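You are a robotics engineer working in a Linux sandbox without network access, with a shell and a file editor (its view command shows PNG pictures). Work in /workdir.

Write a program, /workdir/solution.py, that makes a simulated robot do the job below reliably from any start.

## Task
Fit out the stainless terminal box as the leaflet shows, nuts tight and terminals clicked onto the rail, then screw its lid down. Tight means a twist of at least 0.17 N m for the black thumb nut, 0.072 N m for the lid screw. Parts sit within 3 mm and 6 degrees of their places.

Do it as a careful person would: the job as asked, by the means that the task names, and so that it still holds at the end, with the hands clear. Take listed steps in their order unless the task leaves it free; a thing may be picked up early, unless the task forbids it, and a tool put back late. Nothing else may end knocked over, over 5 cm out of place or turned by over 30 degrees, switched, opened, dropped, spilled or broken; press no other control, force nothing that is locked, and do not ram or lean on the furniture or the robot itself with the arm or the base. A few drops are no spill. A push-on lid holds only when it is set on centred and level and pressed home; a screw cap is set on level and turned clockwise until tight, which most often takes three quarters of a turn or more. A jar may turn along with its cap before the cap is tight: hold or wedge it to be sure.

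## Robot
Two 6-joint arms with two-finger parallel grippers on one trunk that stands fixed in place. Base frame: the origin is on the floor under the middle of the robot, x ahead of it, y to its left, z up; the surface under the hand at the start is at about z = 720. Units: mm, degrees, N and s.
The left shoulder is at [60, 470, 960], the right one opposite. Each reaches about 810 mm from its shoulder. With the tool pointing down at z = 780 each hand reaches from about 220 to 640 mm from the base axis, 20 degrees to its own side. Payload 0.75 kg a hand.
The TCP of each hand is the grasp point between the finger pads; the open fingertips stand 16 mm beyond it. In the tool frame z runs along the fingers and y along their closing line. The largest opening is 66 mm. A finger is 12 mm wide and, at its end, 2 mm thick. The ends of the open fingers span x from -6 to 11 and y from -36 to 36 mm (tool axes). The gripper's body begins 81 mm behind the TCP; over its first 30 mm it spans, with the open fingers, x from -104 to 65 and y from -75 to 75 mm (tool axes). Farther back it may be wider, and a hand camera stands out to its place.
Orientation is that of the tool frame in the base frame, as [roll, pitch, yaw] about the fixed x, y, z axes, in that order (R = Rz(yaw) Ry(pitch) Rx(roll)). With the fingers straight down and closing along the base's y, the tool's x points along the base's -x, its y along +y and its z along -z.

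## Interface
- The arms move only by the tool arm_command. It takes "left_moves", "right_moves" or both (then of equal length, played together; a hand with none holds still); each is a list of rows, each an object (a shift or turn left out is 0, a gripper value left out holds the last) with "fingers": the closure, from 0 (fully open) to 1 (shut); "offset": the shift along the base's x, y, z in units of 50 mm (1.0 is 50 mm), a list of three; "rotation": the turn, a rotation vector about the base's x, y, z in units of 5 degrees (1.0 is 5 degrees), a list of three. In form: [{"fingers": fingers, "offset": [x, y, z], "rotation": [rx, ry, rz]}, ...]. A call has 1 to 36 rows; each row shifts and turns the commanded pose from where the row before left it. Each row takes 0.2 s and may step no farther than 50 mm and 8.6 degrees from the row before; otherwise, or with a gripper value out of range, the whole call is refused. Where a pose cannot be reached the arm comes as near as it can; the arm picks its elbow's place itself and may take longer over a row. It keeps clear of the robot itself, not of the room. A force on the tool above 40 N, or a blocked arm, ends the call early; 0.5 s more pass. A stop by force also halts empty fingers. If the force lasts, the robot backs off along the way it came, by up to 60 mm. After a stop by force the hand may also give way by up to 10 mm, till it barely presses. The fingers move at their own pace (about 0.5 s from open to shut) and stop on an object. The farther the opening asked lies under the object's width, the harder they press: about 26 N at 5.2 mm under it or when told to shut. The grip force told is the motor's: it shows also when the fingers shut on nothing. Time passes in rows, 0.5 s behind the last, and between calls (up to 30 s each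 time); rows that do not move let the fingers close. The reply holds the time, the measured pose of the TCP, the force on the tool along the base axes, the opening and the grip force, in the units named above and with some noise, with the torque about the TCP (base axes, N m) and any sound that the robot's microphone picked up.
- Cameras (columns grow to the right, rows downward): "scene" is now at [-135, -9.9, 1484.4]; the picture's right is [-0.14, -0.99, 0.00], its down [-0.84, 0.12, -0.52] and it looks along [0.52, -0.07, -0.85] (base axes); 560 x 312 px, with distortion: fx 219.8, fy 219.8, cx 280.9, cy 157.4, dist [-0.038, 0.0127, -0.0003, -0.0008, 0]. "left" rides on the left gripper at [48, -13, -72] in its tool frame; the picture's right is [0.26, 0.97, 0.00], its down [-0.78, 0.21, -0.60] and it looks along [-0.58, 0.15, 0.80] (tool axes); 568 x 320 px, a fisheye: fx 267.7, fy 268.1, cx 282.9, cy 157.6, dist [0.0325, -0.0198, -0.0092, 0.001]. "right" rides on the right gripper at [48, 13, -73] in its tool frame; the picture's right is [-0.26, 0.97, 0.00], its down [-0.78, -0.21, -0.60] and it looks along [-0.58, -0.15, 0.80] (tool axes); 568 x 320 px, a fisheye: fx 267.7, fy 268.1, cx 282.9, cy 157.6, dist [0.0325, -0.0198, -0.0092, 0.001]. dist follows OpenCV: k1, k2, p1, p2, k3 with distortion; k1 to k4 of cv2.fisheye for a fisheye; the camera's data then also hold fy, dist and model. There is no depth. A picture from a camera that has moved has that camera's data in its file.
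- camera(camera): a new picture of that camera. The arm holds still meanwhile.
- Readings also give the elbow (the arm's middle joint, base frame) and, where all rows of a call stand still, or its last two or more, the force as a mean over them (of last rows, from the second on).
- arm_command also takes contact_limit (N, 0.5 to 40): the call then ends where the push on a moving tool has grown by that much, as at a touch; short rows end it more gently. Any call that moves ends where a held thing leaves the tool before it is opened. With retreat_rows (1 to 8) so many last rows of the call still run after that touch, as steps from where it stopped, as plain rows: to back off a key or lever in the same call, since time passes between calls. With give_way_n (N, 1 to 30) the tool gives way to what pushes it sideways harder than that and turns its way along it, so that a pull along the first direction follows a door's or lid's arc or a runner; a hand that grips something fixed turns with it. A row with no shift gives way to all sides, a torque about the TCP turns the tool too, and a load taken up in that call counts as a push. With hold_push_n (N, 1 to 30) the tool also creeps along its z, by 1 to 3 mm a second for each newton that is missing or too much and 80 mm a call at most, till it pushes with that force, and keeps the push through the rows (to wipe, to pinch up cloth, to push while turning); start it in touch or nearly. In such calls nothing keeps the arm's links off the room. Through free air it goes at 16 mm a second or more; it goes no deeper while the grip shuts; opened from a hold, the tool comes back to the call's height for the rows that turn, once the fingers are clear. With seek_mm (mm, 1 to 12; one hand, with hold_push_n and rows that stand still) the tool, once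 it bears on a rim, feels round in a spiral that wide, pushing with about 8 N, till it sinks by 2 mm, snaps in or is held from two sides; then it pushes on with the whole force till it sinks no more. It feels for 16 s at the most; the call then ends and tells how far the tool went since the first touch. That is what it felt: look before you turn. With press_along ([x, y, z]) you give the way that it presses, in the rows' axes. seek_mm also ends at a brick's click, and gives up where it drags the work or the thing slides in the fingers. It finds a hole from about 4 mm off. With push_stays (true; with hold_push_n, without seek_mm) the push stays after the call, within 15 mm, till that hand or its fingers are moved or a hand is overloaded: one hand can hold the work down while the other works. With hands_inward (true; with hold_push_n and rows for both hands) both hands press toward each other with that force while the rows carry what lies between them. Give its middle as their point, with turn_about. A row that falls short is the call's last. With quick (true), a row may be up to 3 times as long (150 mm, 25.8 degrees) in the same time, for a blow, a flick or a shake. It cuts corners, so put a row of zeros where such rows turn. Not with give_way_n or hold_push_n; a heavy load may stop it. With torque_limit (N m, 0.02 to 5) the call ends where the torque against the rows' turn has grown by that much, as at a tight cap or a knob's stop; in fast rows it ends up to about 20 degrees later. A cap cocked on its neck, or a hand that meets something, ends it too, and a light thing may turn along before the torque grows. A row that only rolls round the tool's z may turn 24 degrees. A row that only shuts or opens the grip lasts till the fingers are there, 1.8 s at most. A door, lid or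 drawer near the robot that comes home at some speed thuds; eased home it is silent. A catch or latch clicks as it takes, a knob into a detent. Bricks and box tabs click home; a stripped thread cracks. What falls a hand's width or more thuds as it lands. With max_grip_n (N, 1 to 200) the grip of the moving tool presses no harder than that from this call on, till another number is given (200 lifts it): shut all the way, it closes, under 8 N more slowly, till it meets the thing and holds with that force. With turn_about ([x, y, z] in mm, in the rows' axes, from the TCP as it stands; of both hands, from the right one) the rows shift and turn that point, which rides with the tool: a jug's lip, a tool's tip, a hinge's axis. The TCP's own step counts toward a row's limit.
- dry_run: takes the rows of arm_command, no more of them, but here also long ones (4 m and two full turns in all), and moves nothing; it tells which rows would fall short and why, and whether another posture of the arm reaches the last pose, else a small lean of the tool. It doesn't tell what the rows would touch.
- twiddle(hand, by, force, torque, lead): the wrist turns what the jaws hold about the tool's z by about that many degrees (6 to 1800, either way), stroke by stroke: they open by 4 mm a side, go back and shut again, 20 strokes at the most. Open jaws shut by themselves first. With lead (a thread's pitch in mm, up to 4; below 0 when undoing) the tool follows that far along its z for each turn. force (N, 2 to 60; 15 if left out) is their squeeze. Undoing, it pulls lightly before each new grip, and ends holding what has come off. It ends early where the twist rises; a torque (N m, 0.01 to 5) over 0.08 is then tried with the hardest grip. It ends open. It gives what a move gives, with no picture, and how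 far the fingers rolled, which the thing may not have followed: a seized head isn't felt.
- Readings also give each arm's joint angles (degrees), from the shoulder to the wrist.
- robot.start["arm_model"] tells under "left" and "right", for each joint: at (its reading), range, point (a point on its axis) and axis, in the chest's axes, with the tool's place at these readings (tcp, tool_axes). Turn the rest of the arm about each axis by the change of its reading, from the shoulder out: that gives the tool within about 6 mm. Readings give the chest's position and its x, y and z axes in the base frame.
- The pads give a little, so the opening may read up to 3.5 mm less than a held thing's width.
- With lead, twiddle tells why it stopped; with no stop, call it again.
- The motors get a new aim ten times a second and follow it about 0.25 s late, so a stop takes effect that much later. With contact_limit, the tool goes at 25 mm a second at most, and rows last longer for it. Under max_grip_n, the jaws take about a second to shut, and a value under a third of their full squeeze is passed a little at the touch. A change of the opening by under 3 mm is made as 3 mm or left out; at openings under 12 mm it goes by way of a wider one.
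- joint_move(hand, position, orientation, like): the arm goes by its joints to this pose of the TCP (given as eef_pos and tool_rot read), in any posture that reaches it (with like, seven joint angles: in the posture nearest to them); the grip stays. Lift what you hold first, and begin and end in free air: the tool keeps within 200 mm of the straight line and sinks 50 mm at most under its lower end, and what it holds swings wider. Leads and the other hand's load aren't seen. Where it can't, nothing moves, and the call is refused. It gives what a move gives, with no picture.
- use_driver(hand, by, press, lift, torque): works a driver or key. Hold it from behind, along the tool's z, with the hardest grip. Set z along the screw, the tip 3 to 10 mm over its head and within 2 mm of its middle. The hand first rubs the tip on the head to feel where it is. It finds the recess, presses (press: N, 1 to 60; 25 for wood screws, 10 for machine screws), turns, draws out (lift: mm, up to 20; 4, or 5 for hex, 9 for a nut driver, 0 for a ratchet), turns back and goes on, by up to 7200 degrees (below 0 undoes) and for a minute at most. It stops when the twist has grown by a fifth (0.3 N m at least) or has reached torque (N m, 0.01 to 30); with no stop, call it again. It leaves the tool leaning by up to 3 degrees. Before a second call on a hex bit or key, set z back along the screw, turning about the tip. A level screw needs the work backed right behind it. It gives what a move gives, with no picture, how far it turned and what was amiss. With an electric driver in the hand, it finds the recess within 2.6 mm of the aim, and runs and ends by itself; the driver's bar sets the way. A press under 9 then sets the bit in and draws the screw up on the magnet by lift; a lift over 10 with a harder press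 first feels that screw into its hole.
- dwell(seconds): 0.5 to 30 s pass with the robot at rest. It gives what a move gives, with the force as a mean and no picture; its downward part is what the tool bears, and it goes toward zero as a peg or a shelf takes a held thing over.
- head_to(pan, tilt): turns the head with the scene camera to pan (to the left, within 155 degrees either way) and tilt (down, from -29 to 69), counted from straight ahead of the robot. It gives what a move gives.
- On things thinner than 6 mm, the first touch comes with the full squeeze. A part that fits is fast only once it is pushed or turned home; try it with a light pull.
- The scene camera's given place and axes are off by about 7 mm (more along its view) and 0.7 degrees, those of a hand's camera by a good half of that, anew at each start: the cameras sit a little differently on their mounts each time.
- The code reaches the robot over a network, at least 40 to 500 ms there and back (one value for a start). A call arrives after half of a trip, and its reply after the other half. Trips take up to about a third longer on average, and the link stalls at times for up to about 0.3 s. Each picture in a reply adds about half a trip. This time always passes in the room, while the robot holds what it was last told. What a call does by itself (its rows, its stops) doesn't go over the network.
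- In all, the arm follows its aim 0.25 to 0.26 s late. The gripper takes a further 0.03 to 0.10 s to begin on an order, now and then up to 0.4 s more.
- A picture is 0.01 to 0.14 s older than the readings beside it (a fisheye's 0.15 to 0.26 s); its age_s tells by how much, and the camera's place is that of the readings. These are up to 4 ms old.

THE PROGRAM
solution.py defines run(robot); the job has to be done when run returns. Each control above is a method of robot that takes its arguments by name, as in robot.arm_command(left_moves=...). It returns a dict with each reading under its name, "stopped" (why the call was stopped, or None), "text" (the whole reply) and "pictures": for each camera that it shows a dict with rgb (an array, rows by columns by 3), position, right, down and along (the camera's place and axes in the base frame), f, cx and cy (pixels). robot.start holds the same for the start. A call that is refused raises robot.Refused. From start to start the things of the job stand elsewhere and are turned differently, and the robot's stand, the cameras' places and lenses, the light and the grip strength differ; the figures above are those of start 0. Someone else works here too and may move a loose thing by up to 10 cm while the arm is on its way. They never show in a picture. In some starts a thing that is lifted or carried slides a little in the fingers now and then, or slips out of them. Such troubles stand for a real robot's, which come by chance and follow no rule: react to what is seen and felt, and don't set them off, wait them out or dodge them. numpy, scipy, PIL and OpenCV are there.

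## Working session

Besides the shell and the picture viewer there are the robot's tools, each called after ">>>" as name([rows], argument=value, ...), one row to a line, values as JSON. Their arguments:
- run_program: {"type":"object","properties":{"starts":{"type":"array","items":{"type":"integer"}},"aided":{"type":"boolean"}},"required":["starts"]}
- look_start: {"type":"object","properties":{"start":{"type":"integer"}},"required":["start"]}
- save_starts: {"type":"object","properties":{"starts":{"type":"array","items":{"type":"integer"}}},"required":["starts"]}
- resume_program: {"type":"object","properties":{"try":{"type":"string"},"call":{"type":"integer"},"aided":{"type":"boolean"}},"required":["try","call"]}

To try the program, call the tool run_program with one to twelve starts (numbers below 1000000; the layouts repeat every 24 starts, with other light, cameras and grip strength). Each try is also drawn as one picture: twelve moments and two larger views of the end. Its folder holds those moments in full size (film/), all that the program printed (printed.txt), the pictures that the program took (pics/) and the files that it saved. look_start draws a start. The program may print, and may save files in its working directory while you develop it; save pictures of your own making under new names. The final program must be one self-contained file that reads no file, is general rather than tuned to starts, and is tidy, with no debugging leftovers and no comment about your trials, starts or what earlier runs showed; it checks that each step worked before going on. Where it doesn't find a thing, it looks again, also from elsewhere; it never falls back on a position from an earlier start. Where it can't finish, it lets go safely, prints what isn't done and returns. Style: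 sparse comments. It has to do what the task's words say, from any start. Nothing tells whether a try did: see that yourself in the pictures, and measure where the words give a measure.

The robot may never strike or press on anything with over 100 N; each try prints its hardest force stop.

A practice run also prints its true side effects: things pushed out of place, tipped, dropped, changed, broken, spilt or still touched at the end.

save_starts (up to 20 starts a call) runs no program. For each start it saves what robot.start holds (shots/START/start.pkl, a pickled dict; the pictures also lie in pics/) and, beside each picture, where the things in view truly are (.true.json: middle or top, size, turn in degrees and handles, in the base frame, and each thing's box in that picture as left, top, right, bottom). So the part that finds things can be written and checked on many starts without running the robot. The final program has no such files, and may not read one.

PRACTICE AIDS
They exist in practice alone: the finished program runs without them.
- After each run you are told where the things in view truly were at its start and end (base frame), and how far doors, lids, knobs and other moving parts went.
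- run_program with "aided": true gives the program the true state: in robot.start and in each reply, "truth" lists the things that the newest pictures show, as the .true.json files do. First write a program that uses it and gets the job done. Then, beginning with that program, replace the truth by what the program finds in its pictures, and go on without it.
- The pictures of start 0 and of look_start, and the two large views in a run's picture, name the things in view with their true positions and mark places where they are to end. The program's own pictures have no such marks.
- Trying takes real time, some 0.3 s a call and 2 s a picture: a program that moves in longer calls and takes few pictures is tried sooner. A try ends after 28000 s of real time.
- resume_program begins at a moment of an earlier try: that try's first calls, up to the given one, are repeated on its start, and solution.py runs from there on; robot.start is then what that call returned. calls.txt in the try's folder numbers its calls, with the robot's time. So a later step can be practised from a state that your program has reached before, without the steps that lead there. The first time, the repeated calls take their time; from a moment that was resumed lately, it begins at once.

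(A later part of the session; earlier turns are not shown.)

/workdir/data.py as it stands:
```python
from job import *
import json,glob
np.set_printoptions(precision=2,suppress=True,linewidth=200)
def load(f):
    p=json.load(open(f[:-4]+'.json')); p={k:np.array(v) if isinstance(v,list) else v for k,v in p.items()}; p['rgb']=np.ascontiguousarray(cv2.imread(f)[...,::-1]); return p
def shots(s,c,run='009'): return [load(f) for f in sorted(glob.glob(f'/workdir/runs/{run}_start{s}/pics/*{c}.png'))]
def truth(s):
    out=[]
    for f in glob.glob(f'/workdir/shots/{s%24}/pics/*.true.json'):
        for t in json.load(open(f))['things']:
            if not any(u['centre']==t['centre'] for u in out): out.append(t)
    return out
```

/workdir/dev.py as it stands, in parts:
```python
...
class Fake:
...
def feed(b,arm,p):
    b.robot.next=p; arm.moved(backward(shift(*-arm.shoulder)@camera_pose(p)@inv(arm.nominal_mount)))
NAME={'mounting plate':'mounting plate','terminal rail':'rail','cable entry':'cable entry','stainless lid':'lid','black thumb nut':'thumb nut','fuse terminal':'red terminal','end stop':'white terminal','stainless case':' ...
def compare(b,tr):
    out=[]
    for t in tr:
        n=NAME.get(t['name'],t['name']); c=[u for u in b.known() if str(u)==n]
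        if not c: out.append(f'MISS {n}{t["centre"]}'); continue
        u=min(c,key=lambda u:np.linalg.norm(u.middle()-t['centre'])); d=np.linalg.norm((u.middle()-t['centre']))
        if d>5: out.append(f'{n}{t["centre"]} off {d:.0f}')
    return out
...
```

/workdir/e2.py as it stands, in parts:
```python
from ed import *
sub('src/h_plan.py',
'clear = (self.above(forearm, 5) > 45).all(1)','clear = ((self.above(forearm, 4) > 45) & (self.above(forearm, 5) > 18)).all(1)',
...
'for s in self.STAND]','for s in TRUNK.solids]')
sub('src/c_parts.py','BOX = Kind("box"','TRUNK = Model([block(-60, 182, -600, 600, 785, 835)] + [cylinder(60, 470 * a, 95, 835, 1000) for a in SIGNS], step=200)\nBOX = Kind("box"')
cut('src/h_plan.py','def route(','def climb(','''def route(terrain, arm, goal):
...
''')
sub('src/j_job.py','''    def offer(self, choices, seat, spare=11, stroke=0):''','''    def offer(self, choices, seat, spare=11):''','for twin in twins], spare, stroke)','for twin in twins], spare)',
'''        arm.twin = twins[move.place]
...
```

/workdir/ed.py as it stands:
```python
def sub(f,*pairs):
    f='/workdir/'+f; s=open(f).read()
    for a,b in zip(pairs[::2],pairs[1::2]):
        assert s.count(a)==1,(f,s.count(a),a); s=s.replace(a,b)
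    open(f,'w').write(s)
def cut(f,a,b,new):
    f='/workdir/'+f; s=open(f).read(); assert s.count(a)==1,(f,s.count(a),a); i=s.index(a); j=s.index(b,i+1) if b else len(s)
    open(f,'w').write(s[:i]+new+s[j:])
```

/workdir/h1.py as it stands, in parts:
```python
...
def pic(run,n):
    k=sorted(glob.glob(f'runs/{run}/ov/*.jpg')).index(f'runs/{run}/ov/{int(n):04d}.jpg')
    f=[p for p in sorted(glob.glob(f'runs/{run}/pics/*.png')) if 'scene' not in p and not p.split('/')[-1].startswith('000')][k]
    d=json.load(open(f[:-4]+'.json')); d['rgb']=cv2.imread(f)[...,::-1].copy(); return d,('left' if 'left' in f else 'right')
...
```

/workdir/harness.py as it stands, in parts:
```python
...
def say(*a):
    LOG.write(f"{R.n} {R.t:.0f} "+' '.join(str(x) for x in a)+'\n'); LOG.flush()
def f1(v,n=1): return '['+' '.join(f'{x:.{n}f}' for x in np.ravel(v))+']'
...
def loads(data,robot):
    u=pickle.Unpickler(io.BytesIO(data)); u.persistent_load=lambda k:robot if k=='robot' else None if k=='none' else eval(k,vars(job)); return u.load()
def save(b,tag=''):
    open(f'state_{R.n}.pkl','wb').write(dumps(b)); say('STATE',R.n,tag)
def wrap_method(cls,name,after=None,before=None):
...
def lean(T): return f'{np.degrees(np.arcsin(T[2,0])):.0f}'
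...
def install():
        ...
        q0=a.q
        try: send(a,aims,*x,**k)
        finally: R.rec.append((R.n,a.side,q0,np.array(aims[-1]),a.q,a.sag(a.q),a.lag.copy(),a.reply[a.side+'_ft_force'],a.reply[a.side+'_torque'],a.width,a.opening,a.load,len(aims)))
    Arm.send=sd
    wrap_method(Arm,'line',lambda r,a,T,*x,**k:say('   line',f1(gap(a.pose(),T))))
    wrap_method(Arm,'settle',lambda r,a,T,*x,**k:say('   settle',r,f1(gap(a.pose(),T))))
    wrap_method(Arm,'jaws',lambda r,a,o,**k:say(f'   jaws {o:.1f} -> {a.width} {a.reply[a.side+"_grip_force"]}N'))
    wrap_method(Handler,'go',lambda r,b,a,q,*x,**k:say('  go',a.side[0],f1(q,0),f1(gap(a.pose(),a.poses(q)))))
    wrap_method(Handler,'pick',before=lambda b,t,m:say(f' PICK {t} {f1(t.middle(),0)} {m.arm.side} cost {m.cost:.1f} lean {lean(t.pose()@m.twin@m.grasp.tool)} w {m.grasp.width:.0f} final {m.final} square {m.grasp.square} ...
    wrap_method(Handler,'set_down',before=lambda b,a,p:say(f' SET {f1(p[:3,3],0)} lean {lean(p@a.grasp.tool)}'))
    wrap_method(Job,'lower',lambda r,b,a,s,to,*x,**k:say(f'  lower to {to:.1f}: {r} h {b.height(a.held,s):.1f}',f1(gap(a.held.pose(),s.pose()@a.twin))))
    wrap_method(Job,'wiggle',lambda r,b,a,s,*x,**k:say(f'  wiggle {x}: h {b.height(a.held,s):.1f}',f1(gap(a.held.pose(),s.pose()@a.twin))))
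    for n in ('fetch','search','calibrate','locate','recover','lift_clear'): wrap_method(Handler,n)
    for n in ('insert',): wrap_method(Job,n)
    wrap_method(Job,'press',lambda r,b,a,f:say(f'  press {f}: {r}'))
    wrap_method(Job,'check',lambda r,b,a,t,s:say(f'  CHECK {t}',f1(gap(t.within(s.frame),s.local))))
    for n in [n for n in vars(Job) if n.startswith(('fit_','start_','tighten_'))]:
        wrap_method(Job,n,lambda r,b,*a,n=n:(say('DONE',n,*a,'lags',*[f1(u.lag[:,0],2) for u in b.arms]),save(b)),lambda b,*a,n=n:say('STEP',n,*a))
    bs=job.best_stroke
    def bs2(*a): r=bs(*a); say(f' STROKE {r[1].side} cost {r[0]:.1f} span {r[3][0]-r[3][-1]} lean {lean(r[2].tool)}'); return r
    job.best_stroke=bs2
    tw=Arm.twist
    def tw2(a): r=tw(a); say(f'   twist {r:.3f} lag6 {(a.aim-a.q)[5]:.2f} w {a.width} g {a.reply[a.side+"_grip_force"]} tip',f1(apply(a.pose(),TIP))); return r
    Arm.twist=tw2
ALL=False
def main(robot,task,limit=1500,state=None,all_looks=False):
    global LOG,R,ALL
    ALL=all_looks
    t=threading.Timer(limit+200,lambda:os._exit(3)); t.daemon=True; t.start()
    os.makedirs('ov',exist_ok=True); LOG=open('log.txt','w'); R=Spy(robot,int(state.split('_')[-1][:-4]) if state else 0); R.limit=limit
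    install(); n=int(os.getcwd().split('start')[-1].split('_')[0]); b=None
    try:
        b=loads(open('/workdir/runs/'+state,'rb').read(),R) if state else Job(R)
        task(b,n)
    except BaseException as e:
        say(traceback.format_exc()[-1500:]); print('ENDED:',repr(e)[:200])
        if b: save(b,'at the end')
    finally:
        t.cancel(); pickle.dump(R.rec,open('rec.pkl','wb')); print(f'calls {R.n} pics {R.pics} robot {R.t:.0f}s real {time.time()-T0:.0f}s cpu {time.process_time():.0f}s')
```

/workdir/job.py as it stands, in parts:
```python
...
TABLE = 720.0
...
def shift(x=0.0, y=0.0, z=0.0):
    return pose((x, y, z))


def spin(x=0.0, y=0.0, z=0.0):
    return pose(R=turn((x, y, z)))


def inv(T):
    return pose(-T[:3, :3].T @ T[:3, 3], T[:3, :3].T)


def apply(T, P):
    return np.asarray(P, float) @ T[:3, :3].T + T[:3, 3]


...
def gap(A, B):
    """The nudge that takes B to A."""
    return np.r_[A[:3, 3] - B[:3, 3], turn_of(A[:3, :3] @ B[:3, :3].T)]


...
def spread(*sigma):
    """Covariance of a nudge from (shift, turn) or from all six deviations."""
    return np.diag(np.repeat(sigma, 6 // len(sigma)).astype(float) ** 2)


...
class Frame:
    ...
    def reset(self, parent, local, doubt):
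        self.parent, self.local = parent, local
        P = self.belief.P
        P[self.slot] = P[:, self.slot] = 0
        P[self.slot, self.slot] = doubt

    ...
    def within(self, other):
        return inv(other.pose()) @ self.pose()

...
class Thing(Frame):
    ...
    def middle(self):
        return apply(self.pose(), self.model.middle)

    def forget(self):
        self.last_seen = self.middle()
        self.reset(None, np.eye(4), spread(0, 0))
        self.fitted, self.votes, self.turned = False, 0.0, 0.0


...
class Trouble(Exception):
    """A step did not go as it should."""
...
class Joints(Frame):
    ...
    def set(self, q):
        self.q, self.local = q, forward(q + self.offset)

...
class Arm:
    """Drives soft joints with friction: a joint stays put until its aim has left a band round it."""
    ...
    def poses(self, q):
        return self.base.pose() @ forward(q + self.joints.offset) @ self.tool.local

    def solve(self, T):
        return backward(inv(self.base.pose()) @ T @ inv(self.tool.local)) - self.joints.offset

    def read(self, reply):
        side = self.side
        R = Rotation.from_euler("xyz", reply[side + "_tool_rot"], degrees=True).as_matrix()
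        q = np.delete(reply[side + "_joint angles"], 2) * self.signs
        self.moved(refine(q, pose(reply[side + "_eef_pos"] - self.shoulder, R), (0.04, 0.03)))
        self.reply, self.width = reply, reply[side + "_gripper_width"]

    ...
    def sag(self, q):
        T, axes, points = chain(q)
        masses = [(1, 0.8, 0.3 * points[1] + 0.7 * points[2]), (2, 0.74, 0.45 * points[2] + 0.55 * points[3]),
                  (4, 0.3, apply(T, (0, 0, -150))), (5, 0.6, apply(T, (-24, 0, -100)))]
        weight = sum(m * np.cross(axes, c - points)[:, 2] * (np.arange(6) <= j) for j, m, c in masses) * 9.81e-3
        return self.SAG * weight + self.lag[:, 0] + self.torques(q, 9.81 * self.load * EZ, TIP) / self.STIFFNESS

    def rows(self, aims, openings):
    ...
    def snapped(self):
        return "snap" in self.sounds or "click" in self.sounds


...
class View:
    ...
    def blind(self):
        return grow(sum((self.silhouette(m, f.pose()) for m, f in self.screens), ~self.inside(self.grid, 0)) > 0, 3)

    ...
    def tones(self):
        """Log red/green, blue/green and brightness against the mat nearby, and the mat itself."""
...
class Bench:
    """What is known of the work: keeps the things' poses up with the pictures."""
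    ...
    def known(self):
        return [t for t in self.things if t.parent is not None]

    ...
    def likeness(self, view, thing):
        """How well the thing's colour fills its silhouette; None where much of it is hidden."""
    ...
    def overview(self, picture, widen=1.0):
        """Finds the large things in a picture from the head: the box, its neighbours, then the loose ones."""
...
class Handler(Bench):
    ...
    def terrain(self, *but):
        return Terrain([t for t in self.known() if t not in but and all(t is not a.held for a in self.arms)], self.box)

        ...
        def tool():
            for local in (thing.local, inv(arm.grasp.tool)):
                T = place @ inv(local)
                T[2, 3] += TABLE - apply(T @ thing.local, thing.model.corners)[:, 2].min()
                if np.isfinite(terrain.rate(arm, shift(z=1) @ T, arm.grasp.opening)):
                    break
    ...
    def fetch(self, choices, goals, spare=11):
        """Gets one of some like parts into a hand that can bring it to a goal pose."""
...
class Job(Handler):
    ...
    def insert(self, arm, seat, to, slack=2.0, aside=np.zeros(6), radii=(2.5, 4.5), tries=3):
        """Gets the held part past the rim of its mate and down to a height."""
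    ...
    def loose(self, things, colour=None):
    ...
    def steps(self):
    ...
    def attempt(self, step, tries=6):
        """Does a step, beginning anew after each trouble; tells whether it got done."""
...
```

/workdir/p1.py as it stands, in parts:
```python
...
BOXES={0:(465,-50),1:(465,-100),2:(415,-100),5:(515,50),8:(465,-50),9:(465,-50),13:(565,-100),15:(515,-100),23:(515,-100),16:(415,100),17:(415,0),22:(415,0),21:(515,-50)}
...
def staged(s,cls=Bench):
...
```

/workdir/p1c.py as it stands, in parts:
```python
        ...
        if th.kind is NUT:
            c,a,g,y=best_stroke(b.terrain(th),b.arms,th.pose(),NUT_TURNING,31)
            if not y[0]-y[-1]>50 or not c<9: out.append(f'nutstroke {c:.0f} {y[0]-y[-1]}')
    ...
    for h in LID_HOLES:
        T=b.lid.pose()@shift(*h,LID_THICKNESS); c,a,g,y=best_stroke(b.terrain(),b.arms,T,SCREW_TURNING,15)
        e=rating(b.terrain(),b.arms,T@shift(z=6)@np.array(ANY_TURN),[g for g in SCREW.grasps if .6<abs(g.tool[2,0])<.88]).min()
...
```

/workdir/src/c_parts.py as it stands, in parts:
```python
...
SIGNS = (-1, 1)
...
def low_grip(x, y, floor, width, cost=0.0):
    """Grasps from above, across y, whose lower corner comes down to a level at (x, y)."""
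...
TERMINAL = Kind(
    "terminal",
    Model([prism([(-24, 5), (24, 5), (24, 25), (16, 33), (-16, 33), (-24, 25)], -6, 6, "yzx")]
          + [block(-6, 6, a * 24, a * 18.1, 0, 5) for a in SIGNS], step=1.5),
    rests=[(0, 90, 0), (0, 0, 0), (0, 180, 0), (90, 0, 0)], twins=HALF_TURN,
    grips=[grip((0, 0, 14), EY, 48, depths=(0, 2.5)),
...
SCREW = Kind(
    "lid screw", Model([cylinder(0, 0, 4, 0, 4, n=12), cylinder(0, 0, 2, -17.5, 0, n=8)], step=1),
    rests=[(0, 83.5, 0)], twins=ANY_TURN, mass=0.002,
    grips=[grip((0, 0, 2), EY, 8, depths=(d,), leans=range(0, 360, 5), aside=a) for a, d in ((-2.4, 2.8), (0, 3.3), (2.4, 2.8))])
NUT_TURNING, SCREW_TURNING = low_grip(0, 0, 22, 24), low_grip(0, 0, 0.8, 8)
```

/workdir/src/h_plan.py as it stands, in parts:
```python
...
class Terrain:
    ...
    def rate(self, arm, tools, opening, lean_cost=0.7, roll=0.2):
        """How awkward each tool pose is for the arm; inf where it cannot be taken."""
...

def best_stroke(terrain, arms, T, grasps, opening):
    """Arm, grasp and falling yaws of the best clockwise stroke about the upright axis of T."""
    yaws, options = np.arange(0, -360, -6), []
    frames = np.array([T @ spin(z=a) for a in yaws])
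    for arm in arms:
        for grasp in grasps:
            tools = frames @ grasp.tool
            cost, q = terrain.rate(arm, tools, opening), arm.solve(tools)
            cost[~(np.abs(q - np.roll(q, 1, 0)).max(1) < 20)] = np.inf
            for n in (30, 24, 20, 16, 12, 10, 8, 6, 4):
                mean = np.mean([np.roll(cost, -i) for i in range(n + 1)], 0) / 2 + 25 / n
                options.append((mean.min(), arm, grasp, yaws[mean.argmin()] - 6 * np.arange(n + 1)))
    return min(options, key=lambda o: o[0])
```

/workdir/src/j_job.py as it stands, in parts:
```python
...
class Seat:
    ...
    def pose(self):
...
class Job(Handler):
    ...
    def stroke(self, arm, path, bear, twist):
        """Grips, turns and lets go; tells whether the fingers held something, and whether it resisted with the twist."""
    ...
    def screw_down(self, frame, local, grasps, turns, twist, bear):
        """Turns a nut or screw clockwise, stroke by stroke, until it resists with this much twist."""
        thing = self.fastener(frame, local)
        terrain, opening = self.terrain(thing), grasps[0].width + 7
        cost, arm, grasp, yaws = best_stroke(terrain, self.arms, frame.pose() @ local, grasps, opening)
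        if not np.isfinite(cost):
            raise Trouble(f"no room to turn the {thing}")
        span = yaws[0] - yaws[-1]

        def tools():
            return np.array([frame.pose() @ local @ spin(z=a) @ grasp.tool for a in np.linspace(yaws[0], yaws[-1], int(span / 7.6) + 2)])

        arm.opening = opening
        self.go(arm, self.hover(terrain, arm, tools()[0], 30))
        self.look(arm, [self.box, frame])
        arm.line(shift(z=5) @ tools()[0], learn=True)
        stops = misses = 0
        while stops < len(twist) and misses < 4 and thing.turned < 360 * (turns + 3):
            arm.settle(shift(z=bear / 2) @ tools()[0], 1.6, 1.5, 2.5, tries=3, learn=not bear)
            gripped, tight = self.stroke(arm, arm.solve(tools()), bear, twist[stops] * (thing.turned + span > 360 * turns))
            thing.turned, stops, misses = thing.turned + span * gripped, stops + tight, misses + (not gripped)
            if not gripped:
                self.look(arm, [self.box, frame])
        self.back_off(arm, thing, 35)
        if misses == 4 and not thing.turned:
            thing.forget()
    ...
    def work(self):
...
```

```bash
cd /workdir && cat > e3.py <<'EOF'
from ed import *
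sub('src/c_parts.py','NUT_TURNING, SCREW_TURNING = low_grip(0, 0, 22, 24), low_grip(0, 0, 0.8, 8)','''NUT_TURNING = low_grip(0, 0, 22, 24) + low_grip(3, 0, 24, 24, 2) + low_grip(-3, 0, 24, 24, 2)
SCREW_TURNING = low_grip(0, 0, 0.8, 8)''')
cut('src/h_plan.py','def best_stroke(',None,'''def best_stroke(terrain, arms, T, grasps, opening):
    """Cost, arm, grasp and the first and last yaw of the best clockwise stroke about the upright axis of T."""
    frames, options = np.array([T @ spin(z=-3 * i) for i in range(120)]), []
    for arm in arms:
        for grasp in grasps:
            tools = frames @ grasp.tool
            cost, q = terrain.rate(arm, tools, opening), arm.solve(tools)
            cost[~(np.abs(q - np.roll(q, 1, 0)).max(1) < 11)] = np.inf
            for n in (60, 48, 40, 32, 24, 20, 16, 12, 10, 8, 6, 5, 4):
                mean = np.lib.stride_tricks.sliding_window_view(np.r_[cost, cost[:n]], n + 1).mean(1) / 2 + 50 / n + grasp.cost
                options.append((mean.min(), arm, grasp, -3 * mean.argmin(), -3 * (mean.argmin() + n)))
    return min(options, key=lambda o: o[0])
''')
sub('src/j_job.py','cost, arm, grasp, yaws = best_stroke','cost, arm, grasp, first, last = best_stroke','span = yaws[0] - yaws[-1]','span = first - last','np.linspace(yaws[0], yaws[-1], int','np.linspace(first, last, int',
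 'thing.turned < 360 * (turns + 3):','thing.turned * (1 - 6 / span) < 360 * (turns + 3):')
sub('harness.py','span {r[3][0]-r[3][-1]}','span {r[3]-r[4]} gcost {r[2].cost}')
cut('harness.py','    tw=Arm.twist','ALL=False','''    stroke=Job.stroke
    def st2(b,arm,path,bear,twist):
        n=len(R.rec); r=stroke(b,arm,path,bear,twist); u=[x for x in R.rec[n:] if x[10]==0][-1]; T=arm.poses(u[4])
        say(f'   stroke lim {twist:.2f} {r} tw {np.dot(u[8],T[:3,2]):.3f} Mz {u[8][2]:.3f} lag6 {(u[3]-u[4])[5]:.2f} w {u[9]} at {np.abs(path-u[4]).sum(1).argmin()}/{len(path)-1} low {corner(arm,T):.1f} back {corner(arm,arm.pose()):.1f}'); return r
    Job.stroke=st2
    wrap_method(Handler,'straddle',lambda r,b,a,s,g:say(f'  STRADDLE corner {corner(a,a.pose()):.1f} screw in tool',f1(gap(s.within(a.tool),inv(g.tool)))))
    wrap_method(Handler,'gauge',lambda r,b,a:say('  GAUGE',f1(gap(a.held.local,inv(a.grasp.tool))),f'like {b.likeness(b.view,a.held)} insert lean {np.degrees(np.arcsin(a.grasp.tool[2,0])):.0f}'))
    wrap_method(Handler,'drag',lambda r,b,t:say(f' DRAGGED {t} to',f1(t.last_seen,0)),lambda b,t:say(f' DRAG {t}',f1(t.middle(),0)))
    wrap_method(Handler,'make_room',lambda r,b,t,*a:say(f' MAKE ROOM {t} {r}'))
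    wrap_method(Job,'survey',lambda r,b:(say('missing',[str(u) for u in b.things if u.parent is None],dev.compare(b,dev.truth(START%24))),save(b,'surveyed')))
def corner(a,T): return apply(T,[(x,y*a.width/2,15.3) for x in (-1.2,8.9) for y in SIGNS])[:,2].min()-720
''')
sub('harness.py','global LOG,R,ALL','global LOG,R,ALL,START',"split('_')[0]); b=None","split('_')[0]); b=None; START=n","say(f'  press {f}: {r}')","say(f'  press {f}: {a.snapped()}')",
 "lean(t.pose()@m.twin@m.grasp.tool)} w","lean(t.pose()@m.twin@m.grasp.approach)} w")
sub('p1c.py','c,a,g,y=best_stroke(b.terrain(th)','c,a,g,*y=best_stroke(b.terrain(th)','c,a,g,y=best_stroke(b.terrain(),','c,a,g,*y=best_stroke(b.terrain(),')
EOF
python e3.py && sh build.sh && cat > smoke.py <<'EOF'
# runs the whole flow on an ideal arm, without pictures
from p1 import *
import collections
W=[None]
def send(a,aims,openings,**k):
    aims=np.array(aims)
    if not np.isfinite(aims).all(): raise Trouble('out of reach')
    a.rows(aims,openings); a.opening=openings[-1]; a.aim=aims[-1]; q=a.aim-a.sag(a.aim); q=a.aim-a.sag(q); d=q-a.q
    a.joints.set(a.q+np.sign(d)*np.maximum(np.abs(d)-a.lag[:,1],0)*(np.abs(d)>0)); a.width=max(a.opening,W[0] or 0) if a.opening==0 else a.opening
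    if a.held is not None and a.held.kind is TERMINAL and B.pressing: a.sounds+='snap'
    if 'torque_limit' in k: raise Trouble('torque')
Arm.send=send; Arm.anchor=lambda a:setattr(a,'anchored',True); Arm.learn=lambda *a:None
class Dry(Job):
    pressing=False
    def look(s,arm,first=(),**k): return collections.defaultdict(lambda:True,{t:True for t in s.things})
    def pick(s,t,m): W[0]=m.grasp.width; Job.pick(s,t,m)
    def screw_down(s,f,l,g,*a): W[0]=g[0].width; Job.screw_down(s,f,l,g,1,*a[1:])
    def press(s,*a): s.pressing=True; Job.press(s,*a); s.pressing=False
    def survey(s): pass
    def drag(s,t):
        Job.drag(s,t); t.reset(s.world,shift(*(t.last_seen-apply(s.was,t.model.middle))[:2])@s.was,spread(0,0))
    def free_up(s,t,*a): s.was=t.pose(); Job.free_up(s,t,*a)
    def check(s,*a): pass
    def set_down(s,a,p): t=a.held; Job.set_down(s,a,p)
for s in map(int,sys.argv[1:]):
    B=staged(s,Dry); B.robot.Refused=KeyError; t0=time.time(); x,y=BOXES[s]
    for t,(dx,dy,a) in zip(B.screws,((120,-240,10),(125,-290,100),(40,-230,200),(40,-300,300),(130,-200,50))): t.reset(B.world,shift(x+dx,y+dy,TABLE)@spin(z=a)@SCREW.rests[0],spread(0,0))
    for a in B.arms: a.joints.set(a.home.copy()); a.aim=a.q+a.sag(a.q)
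    B.work(); print(s,time.time()-t0,flush=True)
EOF
(timeout 500 python smoke.py 13 7 > p1b_a.txt 2>&1 & timeout 500 python smoke.py 21 22 > p1b_b.txt 2>&1; wait; cat p1b_a.txt p1b_b.txt | cut -c1-250)
```

```text
The box is fitted out and closed.
13 85.28607845306396
The box is fitted out and closed.
7 92.17984867095947
The box is fitted out and closed.
21 115.33118891716003
The box is fitted out and closed.
22 97.35205721855164
```

```bash
cd /workdir && cat > h2.py <<'EOF'
from h1 import *
from dev import feed,Fake,compare,truth
for run in sys.argv[1:]:
    s=int(run.split('start')[1]); f=min(glob.glob(f'runs/{run}/state_*.pkl'),key=lambda f:int(f.split('_')[-1][:-4])); N=int(f.split('_')[-1][:-4])
    b=loads(open(f,'rb').read(),Fake(s%24)); before=[str(t) for t in b.parts if t.parent is None]
    for t in b.parts: t.forget()
    for n in sorted(int(x[-8:-4]) for x in glob.glob(f'runs/{run}/ov/*.jpg')):
        if n>N: break
        p,side=pic(run,n); arm=next(a for a in b.arms if a.side==side); feed(b,arm,p); arm.width=66.; b.look(arm,find=True)
    print(run,'before',before,'now',[str(t) for t in b.parts if t.parent is None],compare(b,truth(s%24)),flush=True)
EOF
(python h2.py 017_start16 017_start3 017_start9 017_start5 > p1b_a.txt 2>&1 & python h2.py 017_start18 017_start4 017_start8 017_start17 > p1b_b.txt 2>&1; wait; cat p1b_a.txt p1b_b.txt | cut -c1-400)
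```

```text
017_start16 before ['rail', 'lid screw', 'lid screw'] now [] ['red terminal[340.0, -440.0, 726.0] off 5']
017_start3 before ['green terminal', 'lid screw', 'lid screw'] now ['green terminal', 'lid screw'] ['mounting plate[331.0, 423.0, 730.0] off 12', 'rail[276.0, 200.0, 737.0] off 9', 'cable entry[283.0, 23.0, 737.0] off 7', 'lid[529.0, 371.0, 738.0] off 34', 'thumb nut[358.0, -75.0, 734.0] off 7', 'thumb nut[354.0, -193.0, 734.0] off 7', 'green terminal[625.0, -268.0, 726.0] off 11', 'grey terminal[
017_start9 before ['lid screw', 'lid screw', 'lid screw', 'lid screw'] now ['rail', 'lid screw'] ['MISS rail[279.0, 3.0, 737.0]', 'cable entry[469.0, -242.0, 737.0] off 7', 'cable entry[342.0, -57.0, 737.0] off 6', 'thumb nut[238.0, -223.0, 734.0] off 8', 'thumb nut[275.0, -157.0, 734.0] off 6', 'green terminal[465.0, -314.0, 726.0] off 7', 'grey terminal[373.0, -431.0, 726.0] off 510', 'grey term
017_start5 before ['lid screw'] now ['mounting plate', 'lid screw'] ['MISS mounting plate[368.0, 368.0, 730.0]']
017_start18 before ['thumb nut', 'lid screw', 'lid screw'] now ['lid', 'thumb nut', 'lid screw'] ['mounting plate[311.0, 327.0, 730.0] off 7', 'rail[312.0, 93.0, 737.0] off 6', 'cable entry[602.0, -293.0, 737.0] off 7', 'MISS lid[552.0, 378.0, 738.0]', 'thumb nut[459.0, -165.0, 734.0] off 6', 'thumb nut[258.0, -529.0, 734.0] off 414', 'grey terminal[619.0, -218.0, 726.0] off 7', 'grey terminal[409
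017_start4 before ['lid screw'] now ['mounting plate', 'lid', 'lid screw'] ['MISS mounting plate[286.0, 254.0, 730.0]', 'MISS lid[552.0, 427.0, 738.0]', 'grey terminal[630.0, -246.0, 726.0] off 393']
017_start8 before ['lid screw', 'lid screw'] now ['cable entry', 'thumb nut', 'lid screw'] ['lid[532.0, 227.0, 738.0] off 5', 'thumb nut[282.0, -198.0, 734.0] off 64']
017_start17 before ['lid screw', 'lid screw'] now ['lid screw', 'lid screw'] ['mounting plate[268.0, 255.0, 730.0] off 17', 'rail[199.0, -31.0, 737.0] off 7']
```

```bash
cd /workdir && cat > h2.py <<'EOF'
from h1 import *
from dev import feed,Fake,compare,truth
def cmp2(b,tr):
    out=[]; d0=np.zeros(3)
    for t in tr:
        n=dev.NAME.get(t['name'],t['name']); c=[u for u in b.known() if str(u)==n]
        if not c: out.append(f'MISS {n}'); continue
        d=min(np.linalg.norm(u.middle()-t['centre']) for u in c)
        if d>14: out.append(f'{n}{t["centre"]} off {d:.0f}')
    return out
if os.environ.get('OLD'):
    ob=Bench.off_bench; bl=job.blobs
    def ob2(b,v):
        m=np.zeros(v.blind.shape,np.uint8)
        if v.tones[1].any(): cv2.fillConvexPoly(m, cv2.convexHull(cv2.findNonZero(v.tones[1].astype(np.uint8))), 1)
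        job.blobs=lambda e,h,l:bl(e*m,h,l); return m<0
    Bench.off_bench=ob2
for run in sys.argv[1:]:
    s=int(run.split('start')[1]); f=min(glob.glob(f'runs/{run}/state_*.pkl'),key=lambda f:int(f.split('_')[-1][:-4])); N=int(f.split('_')[-1][:-4])
    b=loads(open(f,'rb').read(),Fake(s%24)); before=[str(t) for t in b.parts if t.parent is None]
    for t in b.parts: t.forget()
    f=[p for p in sorted(glob.glob(f'runs/{run}/pics/*scene.png'))][-1]; d=json.load(open(f[:-4]+'.json')); d['rgb']=cv2.imread(f)[...,::-1].copy()
    b.overview(d); first=[str(t) for t in b.parts[:3] if t.parent is None]
    for n in sorted(int(x[-8:-4]) for x in glob.glob(f'runs/{run}/ov/*.jpg')):
        if n>N: break
        p,side=pic(run,n); arm=next(a for a in b.arms if a.side==side); feed(b,arm,p); arm.width=66.; b.look(arm,find=True)
    print(run,'overview missed',first,'now',[str(t) for t in b.parts if t.parent is None],cmp2(b,truth(s%24)),flush=True)
EOF
R="017_start16 017_start3 017_start9 017_start5 017_start18 017_start4 017_start8 017_start17 017_start2 017_start6 017_start11"; (python h2.py $R > p1b_a.txt 2>&1 & OLD=1 python h2.py $R > p1b_b.txt 2>&1; wait; cat p1b_a.txt <(echo) p1b_b.txt | cut -c1-300)
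```

```text
017_start16 overview missed ['rail'] now [] []
017_start3 overview missed [] now ['green terminal', 'cable entry', 'lid screw', 'lid screw'] ['cable entry[247.0, -92.0, 737.0] off 118', 'green terminal[529.0, -297.0, 736.0] off 99', 'white terminal[265.0, -227.0, 726.0] off 140']
017_start9 overview missed [] now ['lid screw', 'lid screw', 'lid screw'] []
017_start5 overview missed [] now ['lid screw'] []
017_start18 overview missed [] now ['thumb nut', 'lid screw', 'lid screw'] ['thumb nut[258.0, -529.0, 734.0] off 414']
017_start4 overview missed [] now [] []
017_start8 overview missed [] now ['lid screw', 'lid screw'] []
017_start17 overview missed ['rail'] now ['lid screw', 'lid screw'] []
017_start2 overview missed [] now ['lid screw', 'lid screw'] []
017_start6 overview missed [] now ['cable entry', 'lid screw', 'lid screw'] ['cable entry[338.0, -76.0, 737.0] off 342', 'thumb nut[232.0, -248.0, 734.0] off 211']
017_start11 overview missed [] now [] []

017_start16 overview missed ['rail'] now ['rail', 'lid screw'] ['MISS rail']
017_start3 overview missed [] now ['green terminal', 'cable entry', 'lid screw', 'lid screw'] ['cable entry[247.0, -92.0, 737.0] off 119', 'green terminal[529.0, -297.0, 736.0] off 99', 'white terminal[265.0, -227.0, 726.0] off 141']
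017_start9 overview missed [] now ['lid screw', 'lid screw', 'lid screw', 'lid screw'] []
017_start5 overview missed [] now ['lid screw'] []
017_start18 overview missed [] now ['thumb nut', 'lid screw', 'lid screw'] ['thumb nut[258.0, -529.0, 734.0] off 414']
017_start4 overview missed [] now [] []
017_start8 overview missed [] now ['cable entry', 'lid screw', 'lid screw'] ['thumb nut[282.0, -198.0, 734.0] off 63']
017_start17 overview missed ['rail'] now ['lid screw', 'lid screw'] []
017_start2 overview missed [] now ['lid screw', 'lid screw'] []
017_start6 overview missed ['rail'] now ['cable entry', 'lid screw', 'lid screw'] ['cable entry[338.0, -76.0, 737.0] off 342', 'thumb nut[232.0, -248.0, 734.0] off 211']
017_start11 overview missed [] now [] []
```

```bash
cd /workdir && cat > exp5.py <<'EOF'
from harness import *
def only_fetch(b,colour,near):
    c=[t for t in b.terminals if t.colour==colour]; far=[t for t in c if t.parent is not None and np.linalg.norm(t.middle()[:2]-near)<60]
    for t in c:
        if far and t not in far and t.parent is not None: t.fitted=True
    def step():
        say('STEP fetch',colour); T=b.box.pose()@shift(z=22)
        b.fetch(b.loose(c),lambda:[T@w for w in TERMINAL.twins]); say('DONE fetch',colour)
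    b.attempt(step,3)
S=('the lid','screw')
PLAN={4:S,9:S,16:S,17:S,13:('plate','rail','nut'),21:('plate','rail','nut'),22:('plate','rail','nut')+S,14:('plate',)+S,0:('entry',)+S,7:S,10:S,1:('plate',)+S}
FETCH={7:[('blue',(595,-35)),('white',(601,99)),('green',(710,-400))],10:[('white',(596,-25))],1:[('white',(710,-394))]}
def task(b,n):
    b.attempt(b.survey,2)
    for f in FETCH.get(n,()): only_fetch(b,*f)
    for name,step in list(b.steps())[1:]:
        if any(p in name for p in PLAN[n]) and not b.attempt(step,3): say('GAVE UP',name); print('GAVE UP',name)
    say('ALL DONE')
EOF
cat > solution.py <<'EOF'
import sys
sys.path.insert(0, '/workdir')
import harness, exp5
def run(robot):
    harness.main(robot, exp5.task, limit=1500)
EOF
cat src_017/../solution.py | head -3
```

```text
import sys
sys.path.insert(0, '/workdir')
import harness, exp5
```

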